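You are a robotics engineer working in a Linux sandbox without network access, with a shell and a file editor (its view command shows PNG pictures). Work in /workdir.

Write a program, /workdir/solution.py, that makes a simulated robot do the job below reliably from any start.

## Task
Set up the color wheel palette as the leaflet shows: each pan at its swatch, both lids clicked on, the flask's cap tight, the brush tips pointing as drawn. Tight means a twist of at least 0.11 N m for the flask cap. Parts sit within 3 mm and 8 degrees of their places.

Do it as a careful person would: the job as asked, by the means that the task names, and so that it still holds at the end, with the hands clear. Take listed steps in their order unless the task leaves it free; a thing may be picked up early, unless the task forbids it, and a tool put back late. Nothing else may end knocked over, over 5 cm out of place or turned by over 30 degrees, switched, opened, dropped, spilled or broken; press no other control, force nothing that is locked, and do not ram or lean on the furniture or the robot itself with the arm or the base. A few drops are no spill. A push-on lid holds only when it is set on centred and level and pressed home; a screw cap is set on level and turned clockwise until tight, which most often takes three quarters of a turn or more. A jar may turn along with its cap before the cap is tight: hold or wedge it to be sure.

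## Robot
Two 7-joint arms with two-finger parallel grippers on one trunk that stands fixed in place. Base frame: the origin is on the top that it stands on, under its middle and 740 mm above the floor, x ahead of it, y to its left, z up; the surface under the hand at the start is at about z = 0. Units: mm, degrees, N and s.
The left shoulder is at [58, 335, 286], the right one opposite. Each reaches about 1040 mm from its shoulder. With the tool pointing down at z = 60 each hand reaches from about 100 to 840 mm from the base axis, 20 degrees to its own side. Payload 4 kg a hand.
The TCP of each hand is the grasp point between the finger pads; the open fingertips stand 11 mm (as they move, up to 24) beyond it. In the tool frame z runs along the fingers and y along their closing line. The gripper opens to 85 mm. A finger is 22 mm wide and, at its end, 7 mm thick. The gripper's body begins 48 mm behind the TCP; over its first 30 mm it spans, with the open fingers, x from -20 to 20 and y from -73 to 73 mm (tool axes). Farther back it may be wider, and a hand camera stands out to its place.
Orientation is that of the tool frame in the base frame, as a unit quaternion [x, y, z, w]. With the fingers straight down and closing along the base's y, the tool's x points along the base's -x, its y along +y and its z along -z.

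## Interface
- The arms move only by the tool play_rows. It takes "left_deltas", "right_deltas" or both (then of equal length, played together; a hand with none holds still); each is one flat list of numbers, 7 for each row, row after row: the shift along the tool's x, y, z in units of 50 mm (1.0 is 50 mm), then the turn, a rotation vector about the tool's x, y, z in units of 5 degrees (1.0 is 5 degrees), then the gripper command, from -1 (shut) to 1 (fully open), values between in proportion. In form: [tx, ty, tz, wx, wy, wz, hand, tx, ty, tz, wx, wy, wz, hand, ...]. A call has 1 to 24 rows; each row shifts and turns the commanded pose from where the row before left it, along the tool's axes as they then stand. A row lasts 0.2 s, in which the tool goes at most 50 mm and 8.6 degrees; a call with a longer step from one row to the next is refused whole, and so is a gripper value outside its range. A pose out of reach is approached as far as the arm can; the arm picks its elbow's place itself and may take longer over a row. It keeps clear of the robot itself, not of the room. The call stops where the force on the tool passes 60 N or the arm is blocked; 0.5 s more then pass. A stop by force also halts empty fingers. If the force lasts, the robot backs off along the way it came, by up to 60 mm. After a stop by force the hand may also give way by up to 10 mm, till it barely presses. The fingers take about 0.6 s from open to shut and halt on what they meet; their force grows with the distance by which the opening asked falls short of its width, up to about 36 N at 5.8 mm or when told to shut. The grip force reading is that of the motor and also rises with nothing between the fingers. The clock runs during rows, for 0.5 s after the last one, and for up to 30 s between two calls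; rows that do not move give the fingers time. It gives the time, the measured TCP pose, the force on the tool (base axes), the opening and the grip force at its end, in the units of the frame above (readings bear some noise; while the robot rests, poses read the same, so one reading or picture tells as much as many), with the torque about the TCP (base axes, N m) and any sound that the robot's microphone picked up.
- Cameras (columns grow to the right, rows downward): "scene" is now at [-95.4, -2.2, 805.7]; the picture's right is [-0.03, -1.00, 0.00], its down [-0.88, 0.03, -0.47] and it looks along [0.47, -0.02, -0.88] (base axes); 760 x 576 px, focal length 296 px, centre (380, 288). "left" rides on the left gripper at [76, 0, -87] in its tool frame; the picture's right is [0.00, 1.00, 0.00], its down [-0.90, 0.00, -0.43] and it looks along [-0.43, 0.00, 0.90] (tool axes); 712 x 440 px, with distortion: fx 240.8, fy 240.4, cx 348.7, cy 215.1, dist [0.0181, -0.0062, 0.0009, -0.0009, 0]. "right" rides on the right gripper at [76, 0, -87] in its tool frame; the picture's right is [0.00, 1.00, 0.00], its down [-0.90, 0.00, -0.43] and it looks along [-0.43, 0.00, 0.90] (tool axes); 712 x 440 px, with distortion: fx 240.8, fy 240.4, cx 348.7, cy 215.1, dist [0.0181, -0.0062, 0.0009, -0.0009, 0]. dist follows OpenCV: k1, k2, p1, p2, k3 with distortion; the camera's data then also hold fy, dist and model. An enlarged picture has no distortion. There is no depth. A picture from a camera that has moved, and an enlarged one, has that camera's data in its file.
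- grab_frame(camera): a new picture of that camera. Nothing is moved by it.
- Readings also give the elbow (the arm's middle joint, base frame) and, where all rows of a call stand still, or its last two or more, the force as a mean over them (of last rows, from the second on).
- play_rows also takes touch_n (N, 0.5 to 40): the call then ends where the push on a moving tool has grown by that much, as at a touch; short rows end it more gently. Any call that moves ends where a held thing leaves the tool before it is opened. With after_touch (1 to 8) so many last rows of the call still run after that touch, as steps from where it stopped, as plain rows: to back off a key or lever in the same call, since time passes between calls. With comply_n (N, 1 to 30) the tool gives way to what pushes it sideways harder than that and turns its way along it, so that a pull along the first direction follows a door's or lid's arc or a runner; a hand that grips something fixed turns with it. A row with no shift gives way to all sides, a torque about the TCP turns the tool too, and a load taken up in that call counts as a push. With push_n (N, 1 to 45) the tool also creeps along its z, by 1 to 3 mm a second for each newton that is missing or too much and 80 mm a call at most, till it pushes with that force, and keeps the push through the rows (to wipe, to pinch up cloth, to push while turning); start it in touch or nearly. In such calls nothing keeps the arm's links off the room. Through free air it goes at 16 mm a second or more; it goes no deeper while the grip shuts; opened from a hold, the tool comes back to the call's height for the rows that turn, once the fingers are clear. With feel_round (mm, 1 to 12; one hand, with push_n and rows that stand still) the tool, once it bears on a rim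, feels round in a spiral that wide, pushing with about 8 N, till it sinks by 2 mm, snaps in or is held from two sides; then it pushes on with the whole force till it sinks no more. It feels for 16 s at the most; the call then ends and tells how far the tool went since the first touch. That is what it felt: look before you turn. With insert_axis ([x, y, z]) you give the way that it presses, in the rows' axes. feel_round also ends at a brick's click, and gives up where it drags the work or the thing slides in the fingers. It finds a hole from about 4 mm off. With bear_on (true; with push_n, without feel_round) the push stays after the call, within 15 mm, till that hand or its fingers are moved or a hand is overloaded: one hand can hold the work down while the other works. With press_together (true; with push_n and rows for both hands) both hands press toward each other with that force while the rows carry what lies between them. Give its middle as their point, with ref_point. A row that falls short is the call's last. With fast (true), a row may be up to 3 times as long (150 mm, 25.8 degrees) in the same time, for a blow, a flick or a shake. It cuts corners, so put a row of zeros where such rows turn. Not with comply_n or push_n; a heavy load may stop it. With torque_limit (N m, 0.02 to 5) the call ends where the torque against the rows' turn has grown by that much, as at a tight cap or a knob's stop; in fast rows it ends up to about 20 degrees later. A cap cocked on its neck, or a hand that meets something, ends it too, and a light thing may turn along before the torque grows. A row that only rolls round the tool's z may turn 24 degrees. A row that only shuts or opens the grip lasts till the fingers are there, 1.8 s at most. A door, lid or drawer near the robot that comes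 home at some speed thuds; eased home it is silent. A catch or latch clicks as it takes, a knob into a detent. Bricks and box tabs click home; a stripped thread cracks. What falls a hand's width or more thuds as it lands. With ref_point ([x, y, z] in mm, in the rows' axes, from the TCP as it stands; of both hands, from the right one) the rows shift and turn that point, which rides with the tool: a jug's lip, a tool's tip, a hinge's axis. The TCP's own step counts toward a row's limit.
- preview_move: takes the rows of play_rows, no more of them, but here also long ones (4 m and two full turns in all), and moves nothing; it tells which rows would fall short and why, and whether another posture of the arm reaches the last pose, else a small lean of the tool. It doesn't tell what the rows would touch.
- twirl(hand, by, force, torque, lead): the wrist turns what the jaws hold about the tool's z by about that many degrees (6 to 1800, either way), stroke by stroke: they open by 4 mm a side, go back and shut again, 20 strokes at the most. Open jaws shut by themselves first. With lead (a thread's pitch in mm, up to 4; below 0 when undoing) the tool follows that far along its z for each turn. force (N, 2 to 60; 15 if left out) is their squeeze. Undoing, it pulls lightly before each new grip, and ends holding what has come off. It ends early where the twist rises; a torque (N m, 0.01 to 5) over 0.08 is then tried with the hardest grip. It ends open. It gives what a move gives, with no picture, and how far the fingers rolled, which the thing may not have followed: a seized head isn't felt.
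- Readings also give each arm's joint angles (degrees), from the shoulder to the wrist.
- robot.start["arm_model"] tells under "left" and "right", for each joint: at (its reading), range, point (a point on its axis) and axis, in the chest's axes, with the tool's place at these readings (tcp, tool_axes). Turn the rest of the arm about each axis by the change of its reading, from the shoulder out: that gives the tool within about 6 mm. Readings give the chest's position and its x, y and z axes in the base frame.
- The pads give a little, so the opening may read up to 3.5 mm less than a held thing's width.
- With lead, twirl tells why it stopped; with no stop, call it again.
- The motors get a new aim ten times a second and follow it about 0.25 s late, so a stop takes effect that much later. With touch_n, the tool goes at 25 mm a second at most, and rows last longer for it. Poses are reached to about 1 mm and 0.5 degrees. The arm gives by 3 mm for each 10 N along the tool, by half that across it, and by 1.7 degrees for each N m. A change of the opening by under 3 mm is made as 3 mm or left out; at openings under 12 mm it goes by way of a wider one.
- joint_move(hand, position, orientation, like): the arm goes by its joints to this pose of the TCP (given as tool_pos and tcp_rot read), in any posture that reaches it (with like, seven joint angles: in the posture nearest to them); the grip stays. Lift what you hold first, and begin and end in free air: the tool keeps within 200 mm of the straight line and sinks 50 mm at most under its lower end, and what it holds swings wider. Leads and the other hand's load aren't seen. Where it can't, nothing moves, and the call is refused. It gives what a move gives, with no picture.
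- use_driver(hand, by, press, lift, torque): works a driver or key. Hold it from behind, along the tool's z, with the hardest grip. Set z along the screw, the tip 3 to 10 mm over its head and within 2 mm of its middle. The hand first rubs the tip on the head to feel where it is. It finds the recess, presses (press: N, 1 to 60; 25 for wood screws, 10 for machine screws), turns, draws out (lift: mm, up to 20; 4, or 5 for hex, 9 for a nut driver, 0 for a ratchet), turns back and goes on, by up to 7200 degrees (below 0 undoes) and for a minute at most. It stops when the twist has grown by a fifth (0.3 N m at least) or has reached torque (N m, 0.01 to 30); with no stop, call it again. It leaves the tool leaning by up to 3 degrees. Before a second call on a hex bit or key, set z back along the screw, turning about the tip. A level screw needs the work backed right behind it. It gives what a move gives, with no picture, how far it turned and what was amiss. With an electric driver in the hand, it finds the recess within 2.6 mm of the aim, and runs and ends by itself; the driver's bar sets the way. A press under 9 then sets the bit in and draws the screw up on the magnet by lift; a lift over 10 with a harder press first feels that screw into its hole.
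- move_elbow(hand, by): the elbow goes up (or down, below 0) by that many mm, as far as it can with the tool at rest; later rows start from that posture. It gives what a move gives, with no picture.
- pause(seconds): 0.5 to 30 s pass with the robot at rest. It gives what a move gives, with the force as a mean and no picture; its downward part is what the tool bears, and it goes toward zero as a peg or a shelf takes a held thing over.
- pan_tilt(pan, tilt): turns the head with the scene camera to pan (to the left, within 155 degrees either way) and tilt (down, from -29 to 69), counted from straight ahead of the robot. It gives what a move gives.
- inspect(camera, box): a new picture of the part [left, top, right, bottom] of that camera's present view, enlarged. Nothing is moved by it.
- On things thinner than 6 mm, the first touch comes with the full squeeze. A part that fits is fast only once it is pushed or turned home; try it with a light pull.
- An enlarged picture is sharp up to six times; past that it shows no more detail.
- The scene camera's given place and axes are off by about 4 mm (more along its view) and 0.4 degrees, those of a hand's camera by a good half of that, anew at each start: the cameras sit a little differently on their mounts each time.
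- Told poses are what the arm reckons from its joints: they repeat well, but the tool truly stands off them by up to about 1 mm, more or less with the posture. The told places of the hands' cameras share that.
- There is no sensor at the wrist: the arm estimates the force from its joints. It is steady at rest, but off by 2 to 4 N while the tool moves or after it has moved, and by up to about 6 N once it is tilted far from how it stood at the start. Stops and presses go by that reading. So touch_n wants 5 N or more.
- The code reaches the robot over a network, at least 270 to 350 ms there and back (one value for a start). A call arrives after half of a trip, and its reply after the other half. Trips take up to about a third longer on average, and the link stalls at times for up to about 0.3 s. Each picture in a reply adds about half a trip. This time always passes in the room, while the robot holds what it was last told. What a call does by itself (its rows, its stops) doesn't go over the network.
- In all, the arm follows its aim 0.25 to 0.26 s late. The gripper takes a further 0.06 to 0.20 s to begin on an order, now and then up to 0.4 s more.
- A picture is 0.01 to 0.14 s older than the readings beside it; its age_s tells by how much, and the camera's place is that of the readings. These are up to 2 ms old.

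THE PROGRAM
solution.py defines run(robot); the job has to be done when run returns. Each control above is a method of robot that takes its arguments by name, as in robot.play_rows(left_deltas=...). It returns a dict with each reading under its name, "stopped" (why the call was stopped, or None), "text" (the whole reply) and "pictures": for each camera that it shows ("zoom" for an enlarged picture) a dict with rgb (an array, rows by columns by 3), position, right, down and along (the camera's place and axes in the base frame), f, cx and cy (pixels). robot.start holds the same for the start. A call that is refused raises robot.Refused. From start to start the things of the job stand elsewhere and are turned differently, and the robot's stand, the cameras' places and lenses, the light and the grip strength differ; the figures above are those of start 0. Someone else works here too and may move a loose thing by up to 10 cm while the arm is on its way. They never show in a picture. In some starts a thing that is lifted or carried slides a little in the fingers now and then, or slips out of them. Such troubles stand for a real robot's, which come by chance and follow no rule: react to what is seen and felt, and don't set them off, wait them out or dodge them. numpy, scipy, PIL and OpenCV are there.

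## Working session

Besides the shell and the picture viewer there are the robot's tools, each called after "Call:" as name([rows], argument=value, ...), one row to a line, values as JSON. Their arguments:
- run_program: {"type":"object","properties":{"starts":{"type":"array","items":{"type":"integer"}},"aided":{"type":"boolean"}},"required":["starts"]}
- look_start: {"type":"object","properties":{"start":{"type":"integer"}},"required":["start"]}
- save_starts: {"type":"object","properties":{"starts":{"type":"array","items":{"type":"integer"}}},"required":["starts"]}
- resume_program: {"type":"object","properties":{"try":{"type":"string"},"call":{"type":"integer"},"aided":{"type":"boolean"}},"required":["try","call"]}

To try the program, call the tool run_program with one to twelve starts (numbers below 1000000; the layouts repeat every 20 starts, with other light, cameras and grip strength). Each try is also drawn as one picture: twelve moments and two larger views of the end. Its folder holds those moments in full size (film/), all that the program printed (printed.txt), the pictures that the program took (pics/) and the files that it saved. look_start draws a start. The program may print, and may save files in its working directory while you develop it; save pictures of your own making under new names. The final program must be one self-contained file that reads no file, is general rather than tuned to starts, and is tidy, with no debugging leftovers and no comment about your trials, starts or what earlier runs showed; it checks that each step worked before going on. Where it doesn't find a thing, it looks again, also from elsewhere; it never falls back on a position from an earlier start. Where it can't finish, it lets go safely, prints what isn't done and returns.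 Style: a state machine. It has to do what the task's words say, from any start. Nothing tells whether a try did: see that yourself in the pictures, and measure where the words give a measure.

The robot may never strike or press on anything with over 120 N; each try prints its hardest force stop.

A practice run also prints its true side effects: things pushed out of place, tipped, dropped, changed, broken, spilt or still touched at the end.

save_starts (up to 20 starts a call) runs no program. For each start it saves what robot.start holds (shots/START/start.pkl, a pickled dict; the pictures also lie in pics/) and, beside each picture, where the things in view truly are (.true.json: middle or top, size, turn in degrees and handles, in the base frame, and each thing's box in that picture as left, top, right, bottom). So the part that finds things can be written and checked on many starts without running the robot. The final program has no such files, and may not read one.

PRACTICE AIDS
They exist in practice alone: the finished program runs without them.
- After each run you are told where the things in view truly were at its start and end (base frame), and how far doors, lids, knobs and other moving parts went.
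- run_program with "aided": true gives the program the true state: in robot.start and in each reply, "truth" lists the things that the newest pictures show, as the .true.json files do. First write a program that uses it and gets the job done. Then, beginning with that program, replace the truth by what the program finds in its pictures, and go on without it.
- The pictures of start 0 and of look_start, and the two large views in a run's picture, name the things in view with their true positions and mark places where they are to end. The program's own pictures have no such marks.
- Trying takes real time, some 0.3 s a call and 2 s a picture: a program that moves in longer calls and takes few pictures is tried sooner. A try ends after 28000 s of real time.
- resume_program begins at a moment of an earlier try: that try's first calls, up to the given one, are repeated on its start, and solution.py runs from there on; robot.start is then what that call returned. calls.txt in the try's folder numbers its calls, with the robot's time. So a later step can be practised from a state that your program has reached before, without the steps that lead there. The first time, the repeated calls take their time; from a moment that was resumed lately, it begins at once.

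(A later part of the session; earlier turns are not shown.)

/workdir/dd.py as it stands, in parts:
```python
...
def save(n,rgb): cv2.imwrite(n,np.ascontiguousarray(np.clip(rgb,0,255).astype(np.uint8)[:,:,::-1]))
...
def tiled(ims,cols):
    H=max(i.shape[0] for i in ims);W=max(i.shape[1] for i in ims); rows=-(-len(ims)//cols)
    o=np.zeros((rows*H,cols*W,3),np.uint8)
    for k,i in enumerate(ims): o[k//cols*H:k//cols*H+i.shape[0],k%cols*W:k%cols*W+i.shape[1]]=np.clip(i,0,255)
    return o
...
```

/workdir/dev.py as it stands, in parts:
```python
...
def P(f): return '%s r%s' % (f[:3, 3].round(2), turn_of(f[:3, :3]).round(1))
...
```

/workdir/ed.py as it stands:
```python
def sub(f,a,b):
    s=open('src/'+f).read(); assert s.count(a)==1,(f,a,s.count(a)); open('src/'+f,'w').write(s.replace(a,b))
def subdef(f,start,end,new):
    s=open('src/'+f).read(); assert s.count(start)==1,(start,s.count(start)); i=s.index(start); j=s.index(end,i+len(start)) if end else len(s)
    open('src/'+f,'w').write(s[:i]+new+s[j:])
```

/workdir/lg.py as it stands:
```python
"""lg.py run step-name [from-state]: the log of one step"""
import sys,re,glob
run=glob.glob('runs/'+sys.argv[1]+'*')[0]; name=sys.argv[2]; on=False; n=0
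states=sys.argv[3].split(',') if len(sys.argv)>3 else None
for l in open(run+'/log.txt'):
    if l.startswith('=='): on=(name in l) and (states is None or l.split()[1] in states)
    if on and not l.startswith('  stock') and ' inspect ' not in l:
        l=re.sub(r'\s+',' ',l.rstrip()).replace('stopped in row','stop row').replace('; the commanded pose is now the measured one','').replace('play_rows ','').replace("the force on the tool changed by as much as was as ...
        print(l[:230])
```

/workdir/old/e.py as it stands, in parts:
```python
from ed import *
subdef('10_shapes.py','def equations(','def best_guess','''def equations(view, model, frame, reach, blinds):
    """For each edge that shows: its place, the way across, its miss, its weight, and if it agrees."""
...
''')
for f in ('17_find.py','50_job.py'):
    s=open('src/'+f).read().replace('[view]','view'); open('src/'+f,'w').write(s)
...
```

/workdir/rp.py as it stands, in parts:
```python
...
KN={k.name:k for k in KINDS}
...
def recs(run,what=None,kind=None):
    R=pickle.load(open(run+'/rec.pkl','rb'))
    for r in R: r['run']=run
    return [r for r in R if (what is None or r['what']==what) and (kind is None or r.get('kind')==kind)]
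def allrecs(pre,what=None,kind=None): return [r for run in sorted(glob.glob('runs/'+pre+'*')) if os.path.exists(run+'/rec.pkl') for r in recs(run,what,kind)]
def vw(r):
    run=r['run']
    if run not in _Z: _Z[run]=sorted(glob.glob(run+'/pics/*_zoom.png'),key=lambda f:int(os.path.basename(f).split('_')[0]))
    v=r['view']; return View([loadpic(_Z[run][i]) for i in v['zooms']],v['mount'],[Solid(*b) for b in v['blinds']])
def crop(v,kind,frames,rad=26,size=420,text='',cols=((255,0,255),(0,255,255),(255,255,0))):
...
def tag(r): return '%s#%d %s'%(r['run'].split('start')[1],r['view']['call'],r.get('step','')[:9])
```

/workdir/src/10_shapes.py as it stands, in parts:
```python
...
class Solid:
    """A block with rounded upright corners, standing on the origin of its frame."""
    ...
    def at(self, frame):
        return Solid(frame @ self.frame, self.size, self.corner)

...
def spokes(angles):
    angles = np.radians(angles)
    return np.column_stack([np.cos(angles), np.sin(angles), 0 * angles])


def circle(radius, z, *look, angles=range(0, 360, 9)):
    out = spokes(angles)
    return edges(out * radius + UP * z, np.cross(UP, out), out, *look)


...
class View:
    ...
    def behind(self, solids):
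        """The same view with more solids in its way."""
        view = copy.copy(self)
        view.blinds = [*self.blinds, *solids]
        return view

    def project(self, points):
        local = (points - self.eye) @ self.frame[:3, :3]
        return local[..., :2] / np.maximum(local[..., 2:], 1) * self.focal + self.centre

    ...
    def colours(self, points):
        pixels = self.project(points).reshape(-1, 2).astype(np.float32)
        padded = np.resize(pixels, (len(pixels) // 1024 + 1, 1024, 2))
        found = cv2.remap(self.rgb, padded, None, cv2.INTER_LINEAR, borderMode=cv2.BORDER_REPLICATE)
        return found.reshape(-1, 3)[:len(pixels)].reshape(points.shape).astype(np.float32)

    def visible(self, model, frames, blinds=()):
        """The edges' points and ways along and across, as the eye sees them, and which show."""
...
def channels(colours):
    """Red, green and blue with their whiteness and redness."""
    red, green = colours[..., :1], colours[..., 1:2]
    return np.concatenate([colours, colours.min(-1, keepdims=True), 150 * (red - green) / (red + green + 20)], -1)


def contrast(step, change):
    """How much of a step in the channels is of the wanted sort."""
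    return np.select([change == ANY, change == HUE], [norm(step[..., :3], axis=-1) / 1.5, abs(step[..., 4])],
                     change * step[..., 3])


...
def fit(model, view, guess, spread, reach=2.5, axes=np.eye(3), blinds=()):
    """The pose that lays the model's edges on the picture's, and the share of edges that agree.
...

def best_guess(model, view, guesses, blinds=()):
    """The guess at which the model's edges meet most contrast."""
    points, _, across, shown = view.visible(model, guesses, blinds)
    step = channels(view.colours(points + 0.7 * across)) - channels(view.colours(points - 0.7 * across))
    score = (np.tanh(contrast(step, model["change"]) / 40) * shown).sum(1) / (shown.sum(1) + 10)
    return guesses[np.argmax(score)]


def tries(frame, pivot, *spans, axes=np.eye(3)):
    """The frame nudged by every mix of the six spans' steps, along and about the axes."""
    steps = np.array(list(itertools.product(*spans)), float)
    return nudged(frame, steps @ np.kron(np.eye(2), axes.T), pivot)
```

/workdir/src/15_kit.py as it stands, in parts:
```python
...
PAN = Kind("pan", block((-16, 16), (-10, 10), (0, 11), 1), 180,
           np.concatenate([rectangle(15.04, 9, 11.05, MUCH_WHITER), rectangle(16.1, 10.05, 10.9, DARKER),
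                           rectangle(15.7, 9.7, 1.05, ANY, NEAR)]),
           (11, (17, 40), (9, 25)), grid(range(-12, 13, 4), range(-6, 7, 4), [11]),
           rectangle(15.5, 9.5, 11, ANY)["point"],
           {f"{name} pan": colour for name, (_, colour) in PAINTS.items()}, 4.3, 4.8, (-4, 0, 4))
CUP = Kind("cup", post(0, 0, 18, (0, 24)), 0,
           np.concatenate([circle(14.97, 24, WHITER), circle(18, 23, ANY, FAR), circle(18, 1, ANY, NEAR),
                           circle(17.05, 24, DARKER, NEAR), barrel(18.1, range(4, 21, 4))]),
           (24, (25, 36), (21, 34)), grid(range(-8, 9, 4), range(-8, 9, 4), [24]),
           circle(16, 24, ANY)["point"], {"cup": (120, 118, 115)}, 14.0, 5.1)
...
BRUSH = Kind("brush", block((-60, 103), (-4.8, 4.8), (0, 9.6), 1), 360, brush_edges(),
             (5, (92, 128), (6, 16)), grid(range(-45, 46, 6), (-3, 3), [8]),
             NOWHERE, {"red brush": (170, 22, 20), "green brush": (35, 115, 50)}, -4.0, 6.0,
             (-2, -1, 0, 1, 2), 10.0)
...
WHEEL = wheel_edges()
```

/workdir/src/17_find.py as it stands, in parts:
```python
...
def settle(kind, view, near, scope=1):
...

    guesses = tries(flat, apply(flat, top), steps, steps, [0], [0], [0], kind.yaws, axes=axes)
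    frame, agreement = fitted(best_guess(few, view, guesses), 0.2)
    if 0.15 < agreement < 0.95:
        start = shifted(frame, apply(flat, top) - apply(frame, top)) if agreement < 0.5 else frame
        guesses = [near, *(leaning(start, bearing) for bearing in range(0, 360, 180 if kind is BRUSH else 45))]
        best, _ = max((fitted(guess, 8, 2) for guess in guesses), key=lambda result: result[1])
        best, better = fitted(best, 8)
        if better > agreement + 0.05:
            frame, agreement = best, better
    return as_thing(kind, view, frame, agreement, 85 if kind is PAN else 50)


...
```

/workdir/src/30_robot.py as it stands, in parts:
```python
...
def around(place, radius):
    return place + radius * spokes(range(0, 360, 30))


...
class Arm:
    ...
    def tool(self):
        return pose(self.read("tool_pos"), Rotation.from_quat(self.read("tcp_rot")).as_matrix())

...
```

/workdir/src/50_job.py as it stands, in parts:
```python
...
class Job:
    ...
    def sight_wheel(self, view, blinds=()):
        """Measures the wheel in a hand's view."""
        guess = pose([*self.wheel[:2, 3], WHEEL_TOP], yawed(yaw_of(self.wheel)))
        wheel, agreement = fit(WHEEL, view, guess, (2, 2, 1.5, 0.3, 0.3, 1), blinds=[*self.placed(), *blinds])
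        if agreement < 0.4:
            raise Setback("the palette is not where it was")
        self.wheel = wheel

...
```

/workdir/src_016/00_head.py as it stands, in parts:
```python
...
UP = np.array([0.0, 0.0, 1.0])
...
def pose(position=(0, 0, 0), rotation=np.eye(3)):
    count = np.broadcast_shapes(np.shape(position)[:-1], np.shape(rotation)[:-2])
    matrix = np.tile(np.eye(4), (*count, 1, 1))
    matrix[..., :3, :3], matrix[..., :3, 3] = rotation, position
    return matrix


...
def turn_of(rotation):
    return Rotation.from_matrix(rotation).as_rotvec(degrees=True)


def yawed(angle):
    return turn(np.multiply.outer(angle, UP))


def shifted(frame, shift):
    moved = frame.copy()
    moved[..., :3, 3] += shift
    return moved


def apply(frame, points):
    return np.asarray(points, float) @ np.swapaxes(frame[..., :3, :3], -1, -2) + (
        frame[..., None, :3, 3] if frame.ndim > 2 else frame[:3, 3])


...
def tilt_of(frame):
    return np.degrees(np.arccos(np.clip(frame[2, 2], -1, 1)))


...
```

View /workdir/v/d5.png

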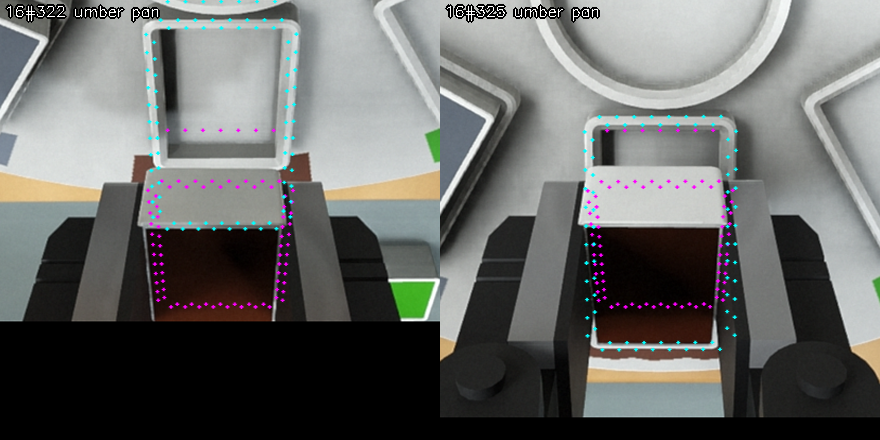

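```bash
cd /workdir && cat > b1.py <<'E'
from rp import *
R=[r for r in recs('runs/017_start16','held') if r['step']=='umber pan']
ims=[]
g0=inv(R[1]['tool'])@R[1]['guess']
for r in R[1:3]:
    v=vw(r); tool=r['tool']; guess=tool@g0; axes=tool[:3,:3]
    x, y, _ = apply(inv(tool) @ guess, PAN.model["point"]).T
    model=PAN.model[(x > 13) | (np.abs(y - np.mean(y)) < 20 / 2 - 0.6)]
    res=[]
    for G in tries(guess, apply(tool, UP * 20), np.arange(-12, -2, 1.5), [0], np.arange(-6, 7, 2), [0],[-10,0,10],[0],axes=axes):
        f,a=fit(model,v,G,(2,1,3,1,5,1),1.5,axes)
        res.append((a,f))
    res.sort(key=lambda x:-x[0])
    for a,f in res[:6]: print('%.2f'%a,(inv(tool)@f-g0)[:3,3].round(1),turn_of((inv(tool)@f@inv(g0))[:3,:3]).round(1))
    a,f=res[0]
    ims.append(crop(v,PAN,[f],rad=26,size=600,text=tag(r)))
    for m in (model,):
        points, _, across, shown = v.visible(m, f[None], ())
        step = channels(v.colours(points + 0.7 * across)) - channels(v.colours(points - 0.7 * across))
        print('score',(np.tanh(contrast(step, m["change"]) / 40) * shown).sum(1) / (shown.sum(1) + 10), shown.sum())
        points, _, across, shown = v.visible(m, r['out'][0][None], ())
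        step = channels(v.colours(points + 0.7 * across)) - channels(v.colours(points - 0.7 * across))
        print('score out',(np.tanh(contrast(step, m["change"]) / 40) * shown).sum(1) / (shown.sum(1) + 10), shown.sum())
save('v/d5.png',tiled(ims[:6],2))
E
python b1.py
```

```text
0.89 [-3.3 -1.1 -4.5] [-0.2  1.3  0. ]
0.89 [-3.9 -1.1 -4.3] [-0.2  0.1  0. ]
0.89 [-3.6 -1.1 -4.1] [-0.2  1.3  0. ]
0.89 [-3.6 -1.1 -4.8] [-0.2 -0.   0. ]
0.89 [-3.7 -1.1 -4.7] [-0.2 -0.1  0. ]
0.89 [-3.8 -1.1 -4.5] [-0.2 -0.   0. ]
score [0.14] 40
score out [0.35] 42
0.93 [-4.  -1.  -4.7] [ 0.  -2.1  0.1]
0.92 [-4.1 -1.  -4.7] [-0.1 -1.8  0.1]
0.92 [-4.2 -1.  -4.5] [-0.1 -1.9  0.1]
0.92 [-3.8 -1.  -4.8] [-0.1 -1.6  0.1]
0.92 [-3.6 -1.  -5.2] [-0.1 -1.6  0.1]
0.92 [-3.3 -1.  -5.5] [-0.1 -1.4  0.1]
score [0.27] 61
score out [0.32] 61
```

View /workdir/v/d5.png

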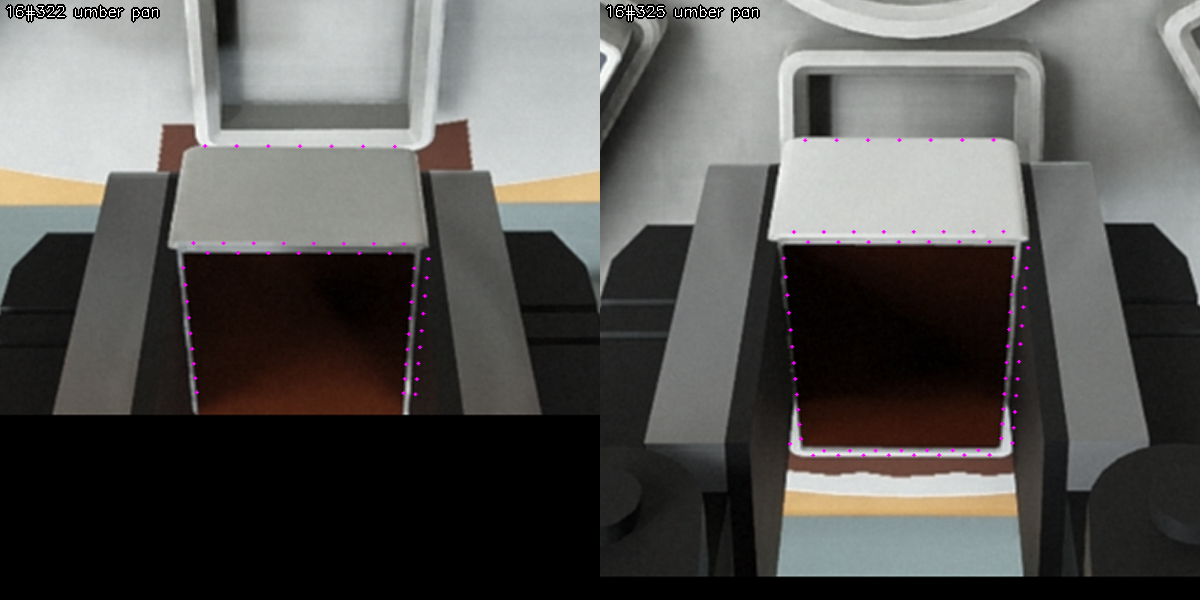

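```bash
cd /workdir && python lg.py 017_start17 "green brush" | head -42; cat > b2.py <<'E'
from rp import *
R=[r for p in ('016','017') for r in allrecs(p,'near','brush')]
for r in R:
    t=[t for t in r['view']['truth'] or [] if 'brush' in t['name'] and norm(np.array(t['centre'])-apply(r['out'][0],[20,0,4.8]))<30]
    print(tag(r),'guess z %.1f tilt %.1f'%(r['guess'][2,3],tilt_of(r['guess'])),'out z %.1f tilt %.1f agr %.2f'%(r['out'][0][2,3],tilt_of(r['out'][0]),r['out'][1]),[(x['centre'],x.get('tilt')) for x in t])
E
python b2.py
```

```text
== APPROACH green brush (real 501 cpu 45)
 plan right thing [ 486.58 -237.68 14.08] yaw -90.1 tilt 0.0 agr 0.98 odd 0.06 lean -0 w 10/24 spin 90 h 65 q [ -27. 44. -66. 100. 44. 67. -142.]
 #472 r n2 p[339.8, 22.2, 162.7] F[-1.2, 0.8, -1.4] w41.6 t820
 #473 r n1 p[340.0, 22.0, 162.3] F[-1.4, 0.7, -1.6] w84.8 t822
 #474 joint_move r n0 p[486.0, -237.8, 163.7] F[-1.8, 0.4, -1.0] w84.8 t826
 plan right thing [ 484.67 -236.58 16.94] yaw -90.0 tilt 0.0 agr 0.97 odd 0.07 lean -0 w 10/24 spin 90 h 65 q [ -27. 43. -66. 100. 43. 66. -142.]
== GRASP green brush (real 506 cpu 46)
 #476 r n5 p[485.2, -236.2, 64.8] F[-2.8, -0.7, -1.3] w23.2 t830
 near [ 485.16 -232.96 10.62] yaw -90.1 tilt 5.0 agr 0.98 odd 0.02 moved [ 0.5 3.6 -6.3] 5.0
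 #478 r n1 p[485.3, -236.8, 48.7] F[-1.8, -1.3, -0.7] w23.2 t832
 #479 r n6 {'touch_n': 7.0} p[485.3, -234.9, 30.9] F[-2.4, 0.9, 0.5] w23.7 t834 stop row 6 (right hand): TOUCH
 #480 r n1 p[485.3, -234.6, 31.8] F[-2.6, 1.0, -0.7] w23.2 t835
 #481 r n1 p[485.3, -234.6, 31.8] F[-2.8, 1.2, -0.7] w9.7 t836
== CARRY green brush (real 510 cpu 46)
 #482 r n5 p[484.7, -235.1, 85.7] F[-0.7, 1.4, -0.8] w9.7 t838
 #483 r n19 p[310.1, -148.6, 86.7] F[-1.6, 1.2, -2.2] w9.7 t843
== SEAT green brush (real 513 cpu 46)
 held [-4.55 -0.11 24.8 ] dr [-0. -1.7 0.2] d [-4.74 -0.11 3.56] agr 0.84
 wheel [340.55 22.32 22.29] yaw -0.0 tilt 0.3 agr 0.97
 off seat [-4.87 0.04 31.92] r[ 0.2 2.1 -0.3]
 #485 r n1 p[313.7, -147.7, 67.9] F[-2.7, 1.8, -0.1] w9.7 t844
 #486 r n3 p[314.7, -149.4, 64.1] F[-2.6, -0.4, -0.5] w9.7 t846
 held [-4.54 -0.32 24.79] dr [ 0. -0.1 -0.1] d [ 0. -0.2 -0.01] agr 0.83
 wheel [340.26 22.71 22.19] yaw -0.0 tilt 0.2 agr 0.95
 off seat [ 0.63 -0.88 9.23] r[0.2 0.3 0.1]
 #488 r n1 p[314.0, -148.3, 67.8] F[-1.8, 0.1, -1.1] w9.7 t847
 #489 r n3 p[313.7, -148.8, 64.1] F[-1.3, 1.4, -0.8] w9.7 t849
 held [-4.01 -0.36 24.73] dr [-0. 0.3 0.2] d [ 0.53 -0.04 -0.06] agr 0.83
 wheel [340.76 22.69 22.11] yaw -0.0 tilt 0.2 agr 0.95
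 off seat [-0.24 -0.24 9.41] r[0.2 0. 0. ]
 #491 r n11 {'touch_n': 7.0} p[313.8, -148.3, 49.4] F[-0.4, 0.8, -0.4] w9.7 t852
 down [-0.16 0.31 -5.29] r[0.2 0. 0. ]
 down [-0.16 0.31 -5.29] r[0.2 0. 0. ]
 #492 r n1 p[314.1, -148.4, 65.2] F[-0.6, -0.8, -1.0] w9.7 t853
 held [-4.28 -0.17 24.63] dr [ 0. 0.3 -0. ] d [-0.27 0.19 -0.1 ] agr 0.86
 wheel [340.49 22.77 21.92] yaw -0.0 tilt 0.2 agr 0.90
 off seat [ 0.2 -0.07 10.71] r[ 0.3 -0.4 0. ]
 #494 r n11 {'touch_n': 7.0} p[314.6, -148.4, 48.8] F[-1.5, -0.1, -1.1] w9.7 t857
 down [ 0.43 -0.05 -5.65] r[ 0.2 0.2 -0.1]
 down [ 0.43 -0.05 -5.65] r[ 0.2 0.2 -0.1]
 #495 r n1 p[314.1, -148.9, 64.8] F[-1.9, -0.4, -0.9] w9.7 t858
 held [-2.08 -0.21 21.41] dr [ 0. 1.7 -0.1] d [ 2.2 -0.04 -3.23] agr 0.90
2#438 green bru guess z 17.7 tilt 0.0 out z 17.8 tilt 0.1 agr 0.90 []
2#458 red brush guess z 19.5 tilt 0.0 out z 18.5 tilt 0.0 agr 1.00 [([445.0, -203.0, 23.0], 90)]
3#529 green bru guess z 18.4 tilt 0.0 out z 17.8 tilt 0.0 agr 0.98 []
3#549 red brush guess z 20.3 tilt 0.0 out z 18.3 tilt 0.0 agr 1.00 [([395.0, -203.0, 23.0], 90)]
6#487 green bru guess z 17.7 tilt 0.0 out z 18.1 tilt 0.0 agr 0.95 []
6#513 green bru guess z 29.1 tilt 0.0 out z 30.2 tilt 0.0 agr 0.96 []
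6#534 red brush guess z 19.6 tilt 0.0 out z 18.4 tilt 0.0 agr 1.00 [([445.0, -203.0, 23.0], 90)]
7#626 green bru guess z 18.1 tilt 0.0 out z 18.1 tilt 0.0 agr 1.00 [([485.0, -156.0, 23.0], 90)]
7#646 red brush guess z 19.8 tilt 0.0 out z 18.5 tilt 0.0 agr 1.00 [([445.0, -153.0, 23.0], 90)]
8#613 green bru guess z 18.0 tilt 0.0 out z 18.3 tilt 0.1 agr 0.95 [([485.0, -356.0, 23.0], 90)]
8#633 red brush guess z 19.0 tilt 0.0 out z 18.5 tilt 0.0 agr 1.00 [([445.0, -353.0, 23.0], 90)]
9#463 green bru guess z 18.1 tilt 0.0 out z 18.1 tilt 0.0 agr 0.98 []
9#483 red brush guess z 18.8 tilt 0.0 out z 18.3 tilt 0.0 agr 1.00 [([445.0, -153.0, 23.0], 90)]
11#402 green bru guess z 17.8 tilt 0.0 out z 18.0 tilt 0.1 agr 0.95 []
11#422 red brush guess z 18.0 tilt 0.0 out z 18.3 tilt 0.0 agr 1.00 [([445.0, -153.0, 23.0], 90)]
12#427 green bru guess z 18.3 tilt 0.0 out z 18.4 tilt 0.0 agr 1.00 []
12#447 red brush guess z 18.8 tilt 0.0 out z 18.7 tilt 0.0 agr 1.00 [([445.0, -253.0, 23.0], 90)]
14#425 green bru guess z 18.4 tilt 0.0 out z 18.6 tilt 0.0 agr 0.98 []
14#445 red brush guess z 19.0 tilt 0.0 out z 18.7 tilt 0.0 agr 1.00 [([445.0, -153.0, 23.0], 90)]
16#547 green bru guess z 17.4 tilt 0.0 out z 17.8 tilt 0.1 agr 0.99 []
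16#567 red brush guess z 20.4 tilt 0.0 out z 18.3 tilt 0.0 agr 1.00 [([445.0, -253.0, 23.0], 90)]
17#477 green bru guess z 16.9 tilt 0.0 out z 10.6 tilt 5.0 agr 0.98 []
17#528 green bru guess z 18.2 tilt 0.0 out z 18.4 tilt 0.1 agr 0.90 []
17#550 red brush guess z 19.0 tilt 0.0 out z 18.5 tilt 0.1 agr 1.00 [([445.0, -253.0, 23.0], 90)]
18#427 green bru guess z 17.4 tilt 0.0 out z 17.8 tilt 0.0 agr 0.92 [([485.0, -156.0, 23.0], 90)]
18#449 red brush guess z 18.4 tilt 0.0 out z 18.3 tilt 0.0 agr 1.00 [([445.0, -153.0, 23.0], 90)]
19#423 green bru guess z 17.9 tilt 0.0 out z 14.6 tilt 3.3 agr 1.00 []
19#443 red brush guess z 18.2 tilt 0.0 out z 18.3 tilt 0.0 agr 1.00 [([445.0, -153.0, 23.0], 90)]
8#434 green bru guess z 17.7 tilt 0.0 out z 17.5 tilt 0.1 agr 0.96 [([485.0, -356.0, 23.0], 90)]
8#454 red brush guess z 20.7 tilt 0.0 out z 17.8 tilt 0.1 agr 0.98 [([445.0, -353.0, 23.0], 90)]
```

```bash
cd /workdir && python lg.py 017_start17 "left cup (" | head -90
```

```text
== APPROACH left cup (real 248 cpu 25)
 plan right thing [ 213.81 -222.48 2.34] yaw 131.7 tilt 0.0 agr 0.91 odd 0.23 vs dipper cup [ 1.8 -0.5 -3.7] lean 20 w 36/50 spin -12 h 50 q [-35. 36. -73. 121. 22. 64. 120.]
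 #276 l n3 p[295.5, 101.8, 163.2] F[0.0, 0.3, -2.5] w27.6 t428
 #277 l n1 p[295.4, 101.6, 162.7] F[0.0, 0.3, -2.3] w84.8 t430
 #278 joint_move l n0 p[350.0, 500.0, 279.8] F[-0.2, -0.3, -0.3] w84.8 t434
 #279 joint_move r n0 p[266.0, -230.6, 163.8] F[-2.5, -1.1, -1.9] w85.3 t438
 plan right thing [ 211.22 -223.11 5.42] yaw 115.2 tilt 0.0 agr 1.00 odd 0.06 vs dipper cup [-0.8 -1.1 -0.6] lean 20 w 36/50 spin -25 h 50 q [-34. 36. -73. 121. 22. 64. 123.]
== GRASP left cup (real 253 cpu 26)
 #281 r n5 p[227.0, -224.2, 67.4] F[-2.3, -1.0, -0.1] w50.0 t441
 near [ 211.85 -223.03 6.02] yaw 114.8 tilt 0.0 agr 1.00 odd 0.13 moved [0.6 0.1 0.6] 0.0 vs dipper cup [-0.1 -1. 0. ]
 #283 r n1 p[225.0, -224.2, 58.4] F[-0.5, 1.0, -0.3] w50.0 t442
 #284 r n6 {'touch_n': 7.0} p[217.4, -223.2, 39.4] F[-3.4, 0.1, -0.5] w50.0 t445
 #285 r n1 p[219.7, -224.4, 45.0] F[-1.4, 2.3, 0.0] w50.4 t446
 #286 r n1 p[219.5, -224.3, 44.9] F[-1.3, 1.0, -0.5] w35.6 t447
== CARRY left cup (real 257 cpu 26)
 #287 r n4 p[219.6, -223.9, 88.3] F[-1.7, 1.1, -1.7] w35.6 t448
 #288 r n13 p[344.7, 66.1, 87.7] F[-2.5, 0.7, -1.0] w35.6 t452
== SEAT left cup (real 259 cpu 26)
 held [-7.4 -0.04 38.57] dr [ 0.1 -0.7 0. ] d [-1.25 -0.04 -0.58] agr 0.91
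 wheel [339.99 23.93 23.84] yaw 0.1 tilt 0.2 agr 0.56
 off seat [-0.83 0.76 24.98] r[-0.4 0.6 -0.3]
 #290 r n1 p[346.6, 67.2, 74.5] F[-2.1, 1.0, -1.5] w35.6 t453
 #291 r n3 p[345.0, 66.8, 70.3] F[-0.3, 0.4, -1.6] w35.6 t455
 held [-6.57 -1.05 38.41] dr [0.1 0.4 0.1] d [ 0.83 -1. -0.16] agr 0.90
 wheel [339.94 24.39 23.4 ] yaw 0.0 tilt 0.1 agr 0.65
 off seat [-0.75 1.92 8.6 ] r[ 0.4 -0.1 -0.3]
 #293 r n1 p[347.4, 66.8, 74.1] F[-0.1, -0.6, -0.9] w35.6 t456
 #294 r n3 p[346.1, 68.0, 69.8] F[-2.0, 0.4, -1.5] w35.6 t458
 held [-6.6 -0.72 38.79] dr [ 0.2 -0. 0.1] d [-0.03 0.33 0.38] agr 0.91
 wheel [340.08 24.58 23.18] yaw 0.1 tilt 0.1 agr 0.67
 off seat [0.6 0.87 7.93] r[ 0.5 0.1 -0.3]
 #296 r n1 p[347.2, 67.9, 74.2] F[-3.8, 1.7, -3.1] w35.6 t459
 #297 r n3 p[346.5, 67.2, 69.9] F[-1.8, 0.6, -1.8] w35.6 t461
 held [-6.31 -0.96 38.91] dr [0.1 0. 0.1] d [ 0.29 -0.24 0.12] agr 0.93
 wheel [339.54 24.53 23.51] yaw -0.1 tilt 0.0 agr 0.64
 off seat [-0.23 0.34 7.75] r[ 0.5 0.1 -0.2]
 #299 r n11 {'touch_n': 7.0} p[346.7, 66.7, 65.5] F[-2.9, 0.8, -0.9] w35.6 t463 stop row 7 (right hand): TOUCH
 down [-0.81 -0.15 3.29] r[ 0.1 0.2 -0.1]
 #300 r n6 {'touch_n': 9.0} p[346.9, 66.7, 65.5] F[-2.6, 1.8, -1.2] w35.6 t465 stop row 6 (right hand): TOUCH
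 down [-0.73 -0.37 3.29] r[ 0. 0.1 -0.2]
 #301 r n1 p[346.7, 67.4, 70.2] F[-1.7, 0.5, -2.2] w35.6 t466
 held [-6.29 -0.72 38.82] dr [-0.1 0.2 -0. ] d [ 0.03 0.25 -0.09] agr 0.96
 wheel [340.02 24.5 23.38] yaw 0.1 tilt 0.1 agr 0.65
 off seat [0.22 0.06 8.13] r[ 0.2 0.1 -0.4]
 #303 r n11 {'touch_n': 7.0} p[346.6, 66.9, 65.4] F[-1.5, 0.2, -1.1] w35.6 t469 stop row 7 (right hand): TOUCH
 down [-0.45 0.2 3.32] r[0.2 0.2 0.3]
 #304 r n6 {'touch_n': 9.0} p[346.9, 66.6, 65.4] F[-0.4, -0.5, -1.3] w35.6 t471 stop row 6 (right hand): TOUCH
 down [-0.58 -0.07 3.35] r[ 0.2 -0.1 0.3]
 #305 r n1 p[346.5, 66.8, 69.8] F[-2.6, -0.1, -2.0] w35.6 t472
 held [-6.56 -0.98 38.82] dr [-0. -0. -0.] d [-0.27 -0.26 -0.01] agr 0.94
 wheel [339.9 24.48 23.29] yaw 0.0 tilt 0.1 agr 0.63
 off seat [-0.62 0.22 7.79] r[ 0.2 -0.2 0.4]
 #307 r n11 {'touch_n': 7.0} p[346.7, 68.1, 66.1] F[-3.5, 0.9, 0.4] w35.6 t475 stop row 7 (right hand): TOUCH
 down [0.68 0.02 4.09] r[ 0.3 -0.2 -0.1]
 #308 r n6 {'touch_n': 9.0} p[346.9, 68.1, 66.1] F[-4.9, 0.0, 2.4] w35.6 t477 stop row 6 (right hand): TOUCH
 down [ 0.68 -0.18 4.09] r[ 0.3 -0.2 -0.1]
 #309 r n1 p[346.5, 67.9, 69.7] F[-2.2, -0.2, -1.3] w35.6 t478
 held [-6.75 -0.65 38.73] dr [-0. -0.2 -0. ] d [-0.2 0.33 -0.08] agr 0.93
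 wheel [340.14 24.63 23.1 ] yaw 0.1 tilt 0.1 agr 0.65
 off seat [0.52 0.08 7.86] r[ 0.1 -0. -0.1]
 #311 r n11 {'touch_n': 7.0} p[346.8, 66.4, 65.3] F[-2.2, -0.3, -0.6] w35.6 t481 stop row 7 (right hand): TOUCH
 down [-1.02 -0.61 3.4 ] r[-0.5 0. -0.3]
 down [-1.02 -0.61 3.4 ] r[-0.5 0. -0.3]
== RELEASE left cup (real 282 cpu 26)
 #312 r n1 p[346.6, 67.4, 65.4] F[-2.4, 0.0, -0.4] w43.5 t483
== VERIFY left cup (real 283 cpu 26)
 #313 r n1 p[347.0, 66.7, 81.8] F[-0.5, -0.6, -1.7] w43.5 t484
 wheel [339.73 24.59 23.18] yaw 0.1 tilt 0.2 agr 0.55
 sits left cup False [ 0.12 -3.25 -0.51] yaw -0.9 tilt 0.2 agr 0.97 unlike 0.20
 #315 r n3 p[346.4, 67.6, 148.7] F[-1.2, -0.3, -1.4] w43.5 t486
 wheel [339.66 24.47 23.93] yaw -0.0 tilt 0.2 agr 0.52
 sits left cup False [ 0.26 -3.18 -1.2 ] yaw -1.0 tilt 0.2 agr 0.98 unlike 0.13
!! SETBACK VERIFY it does not sit in its seat
== RECOVER left cup (real 285 cpu 26)
 #317 r n1 p[346.1, 67.9, 147.8] F[-0.9, -0.7, -1.3] w85.3 t488
== SEARCH left cup (real 285 cpu 26)
 #318 joint_move r n0 p[450.3, 50.2, 220.1] F[-1.3, 0.6, -1.1] w85.3 t493
 wheel [339.58 21.75 23.66] yaw -0.1 tilt 0.0 agr 0.81
 wheel [339.57 21.75 23.63] yaw -0.1 tilt 0.1 agr 0.82
 find_wheel [339.57 21.75 23.63] yaw -0.1 tilt 0.1
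== CHOOSE left cup (real 292 cpu 29)
== APPROACH left cup (real 292 cpu 29)
 plan right thing [339.04 67.6 21.71] yaw 46.2 tilt 0.0 agr 0.86 odd 0.11 vs dipper cup [-1. -1.4 -1.3] lean -0 w 36/50 spin -16 h 50 q [ 21. 47. -62. 90. 43. 70. 35.]
 #323 joint_move r n0 p[339.0, 67.8, 163.6] F[-2.3, 0.8, -1.4] w85.3 t502
 plan right thing [339.04 67.6 21.71] yaw 46.2 tilt 0.0 agr 0.94 odd 0.25 vs dipper cup [-1. -1.4 -1.3] lean -0 w 36/50 spin -16 h 50 q [ 21. 47. -62. 90. 43. 70. 35.]
== GRASP left cup (real 298 cpu 32)
 #325 r n4 p[338.7, 67.5, 82.2] F[-1.5, 1.1, -0.9] w50.4 t506
 near [340.29 67.86 23.17] yaw 48.0 tilt 0.0 agr 0.97 odd 0.34 moved [1.3 0.3 1.5] 0.1 vs dipper cup [ 0.3 -1.1 0.2]
 #327 r n1 p[340.6, 67.5, 74.1] F[-1.1, 0.4, -1.1] w50.4 t507
 #328 r n5 {'touch_n': 7.0} p[340.6, 68.0, 55.4] F[-2.0, 1.3, 0.5] w50.4 t509
```

```bash
cd /workdir && grep -h "^  wheel" runs/01[67]_*/log.txt | awk '{print $NF}' | python -c "
import sys,numpy as np
a=np.array([float(x) for x in sys.stdin]); print(len(a),np.histogram(a,np.arange(0,1.11,.1))[0])"
grep -n "^  wheel\|^== SEAT\|mount" runs/017_start17/log.txt | cut -c1-110 | sed -n '1,12p;45,75p'
cat > b3.py <<'E'
from rp import *
R=[r for r in recs('runs/017_start17','held') if r['step']=='left cup']
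r=R[2]; v=vw(r)
ims=[]
for y in (24.5,22,20.5):
    f,a=fit(WHEEL,v,pose([340,y,23]),(2,2,1.5,.3,.3,1),blinds=[CUP.body.at(r['out'][0])])
    print(y,f[:3,3],a)
    im=v.rgb.copy(); P,_,_,sh=v.visible(WHEEL,f,[CUP.body.at(r['out'][0])])
    for p in v.project(P[sh]): cv2.circle(im,tuple(np.round(p*16).astype(int)),20,(255,0,255),-1,cv2.LINE_AA,4)
    ims.append(im)
save('v/d5.png',tiled(ims[:2],1))
E
python b3.py
```

```text
1358 [   0    0    0    0    0    9   54   22  107 1034  132]
12:  wheel [340.81  23.22  22.41] yaw -0.0 tilt 0.0 agr 0.99
13:  wheel [340.89  23.22  22.26] yaw -0.0 tilt 0.1 agr 0.99
19:  wheel [339.2   20.46  20.65] yaw -0.0 tilt 0.1 agr 0.97
20:  wheel [339.21  20.48  20.65] yaw -0.0 tilt 0.2 agr 0.97
24:  wheel [339.75  20.35  20.72] yaw -0.0 tilt 0.1 agr 0.98
25:  wheel [339.76  20.37  20.72] yaw -0.0 tilt 0.3 agr 0.98
29:  wheel [341.63  20.94  20.95] yaw -0.1 tilt 0.2 agr 0.99
30:  wheel [341.61  20.94  20.99] yaw -0.1 tilt 0.3 agr 0.98
32:  mount [ 0.71 -0.43 -2.28] r[-0.1  0.2  0.1] wheel [339.99  22.    23.  ] yaw -0.1 tilt 0.0 miss 0.23
37:  wheel [338.38  28.66  25.99] yaw -0.2 tilt 0.1 agr 0.97
38:  wheel [338.4   28.65  25.99] yaw -0.2 tilt 0.3 agr 0.97
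42:  wheel [340.36  28.69  25.82] yaw -0.1 tilt 0.2 agr 0.99
345:== SEAT violet pan (real 170 cpu 20)
348:  wheel [338.51  23.4   22.7 ] yaw -0.0 tilt 0.3 agr 0.97
354:  wheel [338.67  23.57  22.72] yaw 0.0 tilt 0.2 agr 0.99
364:  wheel [338.62  23.65  22.85] yaw 0.0 tilt 0.3 agr 0.96
386:== SEAT rose pan (real 185 cpu 21)
389:  wheel [338.94  23.75  22.91] yaw 0.0 tilt 0.2 agr 0.96
395:  wheel [339.07  23.84  22.78] yaw 0.0 tilt 0.2 agr 0.98
405:  wheel [338.93  24.    22.6 ] yaw -0.0 tilt 0.3 agr 0.99
427:== SEAT black pan (real 199 cpu 22)
430:  wheel [338.7   24.19  23.28] yaw 0.0 tilt 0.2 agr 0.97
436:  wheel [338.83  24.38  23.08] yaw 0.0 tilt 0.1 agr 1.00
446:  wheel [338.41  24.35  23.09] yaw 0.0 tilt 0.1 agr 1.00
468:== SEAT gray pan (real 213 cpu 23)
471:  wheel [338.59  23.92  22.99] yaw 0.0 tilt 0.1 agr 0.97
477:  wheel [338.71  24.15  22.97] yaw 0.1 tilt 0.1 agr 0.97
487:  wheel [338.62  24.01  23.18] yaw 0.0 tilt 0.1 agr 0.99
509:== SEAT umber pan (real 229 cpu 24)
512:  wheel [338.38  24.99  23.48] yaw -0.0 tilt 0.1 agr 0.90
518:  wheel [338.77  24.48  23.39] yaw -0.0 tilt 0.1 agr 0.97
528:  wheel [338.54  24.65  23.33] yaw -0.1 tilt 0.1 agr 0.95
550:== SEAT sap green pan (real 243 cpu 25)
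553:  wheel [339.27  23.97  22.76] yaw -0.0 tilt 0.1 agr 0.94
559:  wheel [339.21  23.95  23.12] yaw -0.0 tilt 0.0 agr 0.87
569:  wheel [339.2   23.67  23.03] yaw -0.1 tilt 0.0 agr 0.96
592:== SEAT left cup (real 259 cpu 26)
595:  wheel [339.99  23.93  23.84] yaw 0.1 tilt 0.2 agr 0.56
601:  wheel [339.94  24.39  23.4 ] yaw 0.0 tilt 0.1 agr 0.65
607:  wheel [340.08  24.58  23.18] yaw 0.1 tilt 0.1 agr 0.67
613:  wheel [339.54  24.53  23.51] yaw -0.1 tilt 0.0 agr 0.64
622:  wheel [340.02  24.5   23.38] yaw 0.1 tilt 0.1 agr 0.65
631:  wheel [339.9   24.48  23.29] yaw 0.0 tilt 0.1 agr 0.63
24.5 [340.09  24.57  23.18] 0.5909208876933137
22 [339.95  21.99  23.17] 0.8382315452082855
20.5 [339.99  21.98  23.11] 0.8444766166656574
```

View /workdir/v/d5.png

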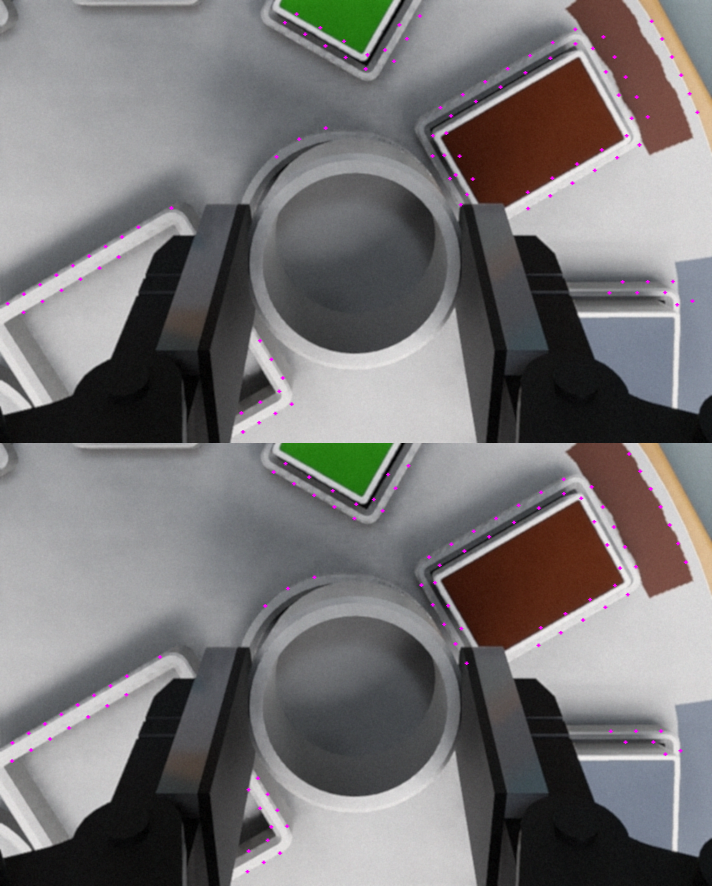

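```bash
cd /workdir && cat > b3.py <<'E'
from rp import *
import re
for run in sorted(glob.glob('runs/01[67]_*')):
    if not os.path.exists(run+'/rec.pkl'): continue
    W={}; call=0
    for l in open(run+'/log.txt'):
        m=re.match(r'\s+#(\d+)',l)
        if m: call=int(m[1])
        m=re.match(r'  wheel \[(.*)\] yaw (\S+) tilt \S+ agr (\S+)',l)
        if m: W[call]=(np.array(m[1].split(),float),float(m[2]),float(m[3]))
    placed=[]
    for r in recs(run):
        if r['what']=='sits': placed=[Solid(*b) for b in r['placed']]
        if r['what'] not in('held','sits') or r['view']['call'] not in W: continue
        p,yaw,a=W.pop(r['view']['call'])
        if a>=0.85: continue
        v=vw(r); k=KN[r['kind']]; g=pose([*p[:2],23],yawed(yaw))
        bl=[*placed,k.body.at(r['out'][0])]
        res=[fit(WHEEL,v,G,(2,2,1.5,.3,.3,1),blinds=bl) for G in [g,*(shifted(g,s) for s in 2.5*spokes(range(0,360,60)))]]
        f,b=max(res,key=lambda x:x[1])
        print(tag(r),r['what'],'%.2f %.2f -> %.2f'%(a,res[0][1],b),(f[:3,3]-p).round(1))
E
python b3.py | awk '{printf "%s%s", $0, (NR%2? "   |   ":"\n")}'
```

```text
2#395 flask sits 0.81 0.84 -> 0.88 [0. 0. 0.]   |   6#112 ochre pan held 0.72 0.70 -> 0.90 [-0.1  1.2 -0.1]
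7#611 flask's c held 0.83 0.65 -> 0.67 [ 0.2 -0.5 -0.6]   |   9#34 scarlet p held 0.80 0.80 -> 0.80 [0. 0. 0.]
9#144 ultramari held 0.84 0.80 -> 0.80 [ 0.  -0.  -0.1]   |   9#290 left cup held 0.83 0.80 -> 0.80 [-0. -0.  0.]
9#332 left cup' held 0.82 0.86 -> 0.87 [-0.  0.  0.]   |   9#430 flask's c held 0.74 0.59 -> 0.59 [0. 0. 0.]
9#433 flask's c held 0.79 0.66 -> 0.66 [ 0. -0.  0.]   |   9#436 flask's c held 0.78 0.65 -> 0.65 [0. 0. 0.]
9#442 flask's c sits 0.84 0.66 -> 0.66 [-0. -0.  0.]   |   9#504 scarlet p sits 0.81 0.82 -> 0.83 [ 0.  0. -0.]
9#509 ochre pan sits 0.81 0.81 -> 0.82 [ 0. -0.  0.]   |   14#377 right cup sits 0.81 0.89 -> 0.89 [-0. -0.  0.]
16#457 left cup' held 0.84 0.82 -> 0.82 [-0. -0.  0.]   |   17#289 left cup held 0.56 0.60 -> 0.92 [ 0.3 -2.1 -0.7]
17#292 left cup held 0.65 0.64 -> 0.93 [-0.  -2.6 -0.1]   |   17#295 left cup held 0.67 0.65 -> 0.92 [-0.  -2.6 -0.1]
17#298 left cup held 0.64 0.61 -> 0.94 [ 0.  -2.6 -0.2]   |   17#302 left cup held 0.65 0.65 -> 0.93 [ 0.1 -2.5 -0.2]
17#306 left cup held 0.63 0.62 -> 0.93 [ 0.  -2.6 -0.1]   |   17#310 left cup held 0.65 0.65 -> 0.89 [-0.1 -2.6  0. ]
17#314 left cup sits 0.55 0.56 -> 0.95 [ 0.  -2.7 -0.3]   |   17#316 left cup sits 0.52 0.56 -> 0.95 [ 0.1 -2.6 -0.6]
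17#333 left cup held 0.63 0.89 -> 0.89 [ 0.  -0.3 -0. ]   |   19#64 orange pa sits 0.84 0.85 -> 0.86 [0.1 0.  0.1]
19#122 turquoise held 0.83 0.83 -> 0.84 [0.1 0.1 0.1]   |   19#149 ultramari sits 0.76 0.76 -> 0.76 [ 0.   0.  -0.1]
19#249 umber pan sits 0.73 0.74 -> 0.74 [ 0. -0.  0.]   |   8#177 rose pan held 0.83 0.73 -> 0.73 [ 0. -0.  0.]
8#399 flask held 0.84 0.84 -> 0.91 [-0.1 -0.1 -0.1]   |   8#402 flask held 0.84 0.84 -> 0.86 [-0.2 -0.3 -0.4]
```

```bash
cd /workdir && python - <<'E'
from ed import *
sub('10_shapes.py','''def best_guess(model, view, guesses, blinds=()):''','''def best_fit(model, view, guesses, *terms, **options):
    """Of the fits from the guesses, the one that agrees best."""
    return max((fit(model, view, guess, *terms, **options) for guess in guesses), key=lambda result: result[1])


def best_guess(model, view, guesses, blinds=()):''')
sub('50_job.py','''        wheel, agreement = fit(WHEEL, view, guess, (2, 2, 1.5, 0.3, 0.3, 1), blinds=[*self.placed(), *blinds])
        if agreement < 0.4:
''','''        view, spread = view.behind([*self.placed(), *blinds]), (2, 2, 1.5, 0.3, 0.3, 1)
        wheel, agreement = fit(WHEEL, view, guess, spread)
        if agreement < 0.85:
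            other, better = best_fit(WHEEL, view, pose(around(guess[:3, 3], 2.5), guess[:3, :3]), spread)
            if better > agreement + 0.05:
                wheel, agreement = other, better
        if agreement < 0.4:
''')
sub('17_find.py','''        if better > agreement + 0.05:
            frame, agreement = best, better''','''        if better > agreement + (0.15 if kind is BRUSH else 0.05):
            frame, agreement = best, better''')
E
cat > b4.py <<'E'
from rp import *
import time
from multiprocessing import Pool
def gripped2(kind, view, guess, tool, width):
    x, y, _ = apply(inv(tool) @ guess, kind.model["point"]).T
    model, axes = kind.model[(x > 13) | (np.abs(y - np.mean(y)) < width / 2 - 0.6)], tool[:3, :3]
    frame, agreement = fit(model, view, guess, (2, 1, 0.7, 0.7, 3, 0.7), 2, axes)
    if agreement < 0.9:
        few=model[::1 + len(model) // 100]
        guess=shifted(guess, axes[:,1]*(axes[:,1]@(frame-guess)[:3,3]))
        pivot=apply(tool, UP * 20)
        guesses = [best_guess(few,view,tries(guess, pivot, xs, [0], zs, [0], np.arange(-4, 4.1) * (2 if kind is BRUSH else 5), [0], axes=axes))
            for xs in np.arange(-9.5,10).reshape(4,-1) for zs in np.arange(-6,8,1.2).reshape(4,-1)]
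        slid, better = best_fit(model, view, guesses,(2, 1, 3, 1, 5, 1), 1.5, axes)
        if better > agreement + (0.07 if kind.period else 0.2):
            return slid, better
    return frame, agreement
W=dict(pan=20,cup=36,lid=42,flask=38,cap=28,brush=9.6)
def one(a):
    i,r=a; k=KN[r['kind']]; v=vw(r); rng=np.random.default_rng(i); tool=r['tool']; T=r['out'][0]
    w=W[k.name]
    if k is PAN and abs((inv(tool)@T)[1,0])>0.5: w=32
    y0=(inv(tool)@T)[1,3]
    g=tries(T,apply(tool,UP*20),[rng.uniform(-7,7)],[-y0],[rng.uniform(-5,5)],[0],[rng.uniform(-1,1)*(4 if k is BRUSH else 10)],[0],axes=tool[:3,:3])[0]
    o=[]
    for fn in (gripped,gripped2):
        t=time.time(); f,a=fn(k,v,g,tool,w); t=time.time()-t
        f0,a0=fn(k,v,r['guess'],tool,w)
        o.append((norm((f-T)[:3,3]),a,t,norm((f0-T)[:3,3]),a0))
    return k.name,tag(r),r['out'][1],o
if __name__=='__main__':
    R=[r for p in ('016','017') for r in allrecs(p,'held') if r['out'][1]>0.7]
    first={}
    for r in R: first.setdefault((r['run'],r['step']),r)
    R=[r for i,r in enumerate(first.values()) if r['kind']!='pan' or i%3==0]
    with Pool(2) as p: O=p.map(one,list(enumerate(R)),10)
    for k in W:
        A=np.array([o[3] for o in O if o[0]==k])
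        for j in range(2):
            a=A[:,j]; print(k,len(a),'v',j,'slid: <1.5 %.2f <3 %.2f'%((a[:,0]<1.5).mean(),(a[:,0]<3).mean()),'agr of bad',np.sort(a[a[:,0]>3,1]).round(2)[-6:],'t %.2f'%a[:,2].mean(),'| unslid moved',np.sort(a[:,3])[-3:].round(1))
E
OMP_NUM_THREADS=1 python b4.py
```

```text
pan 61 v 0 slid: <1.5 0.70 <3 0.82 agr of bad [0.69 0.69 0.75 0.76 0.77 1.  ] t 0.17 | unslid moved [0.1 0.1 0.1]
pan 61 v 1 slid: <1.5 0.84 <3 0.97 agr of bad [0.83 1.  ] t 0.25 | unslid moved [0.1 1.  1.8]
cup 28 v 0 slid: <1.5 0.46 <3 0.61 agr of bad [0.61 0.65 0.69 0.73 0.84 0.89] t 0.11 | unslid moved [0. 0. 0.]
cup 28 v 1 slid: <1.5 0.75 <3 0.86 agr of bad [0.22 0.34 0.73 0.73] t 0.25 | unslid moved [0.  0.  0.7]
lid 28 v 0 slid: <1.5 0.68 <3 0.75 agr of bad [0.74 0.79 0.82 0.86 0.91 0.97] t 0.10 | unslid moved [0. 0. 0.]
lid 28 v 1 slid: <1.5 0.82 <3 1.00 agr of bad [] t 0.19 | unslid moved [0. 0. 0.]
flask 14 v 0 slid: <1.5 0.86 <3 0.93 agr of bad [0.72] t 0.12 | unslid moved [0. 0. 0.]
flask 14 v 1 slid: <1.5 1.00 <3 1.00 agr of bad [] t 0.26 | unslid moved [0. 0. 0.]
cap 14 v 0 slid: <1.5 0.71 <3 0.71 agr of bad [0.33 0.73 0.83 0.93] t 0.09 | unslid moved [0.  0.  2.5]
cap 14 v 1 slid: <1.5 0.86 <3 0.93 agr of bad [0.62] t 0.16 | unslid moved [0.  0.  2.5]
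brush 28 v 0 slid: <1.5 0.14 <3 0.36 agr of bad [0.96 0.97 0.97 0.98 1.   1.  ] t 0.07 | unslid moved [0. 0. 0.]
brush 28 v 1 slid: <1.5 0.11 <3 0.43 agr of bad [1. 1. 1. 1. 1. 1.] t 0.14 | unslid moved [0.  1.8 7.4]
```

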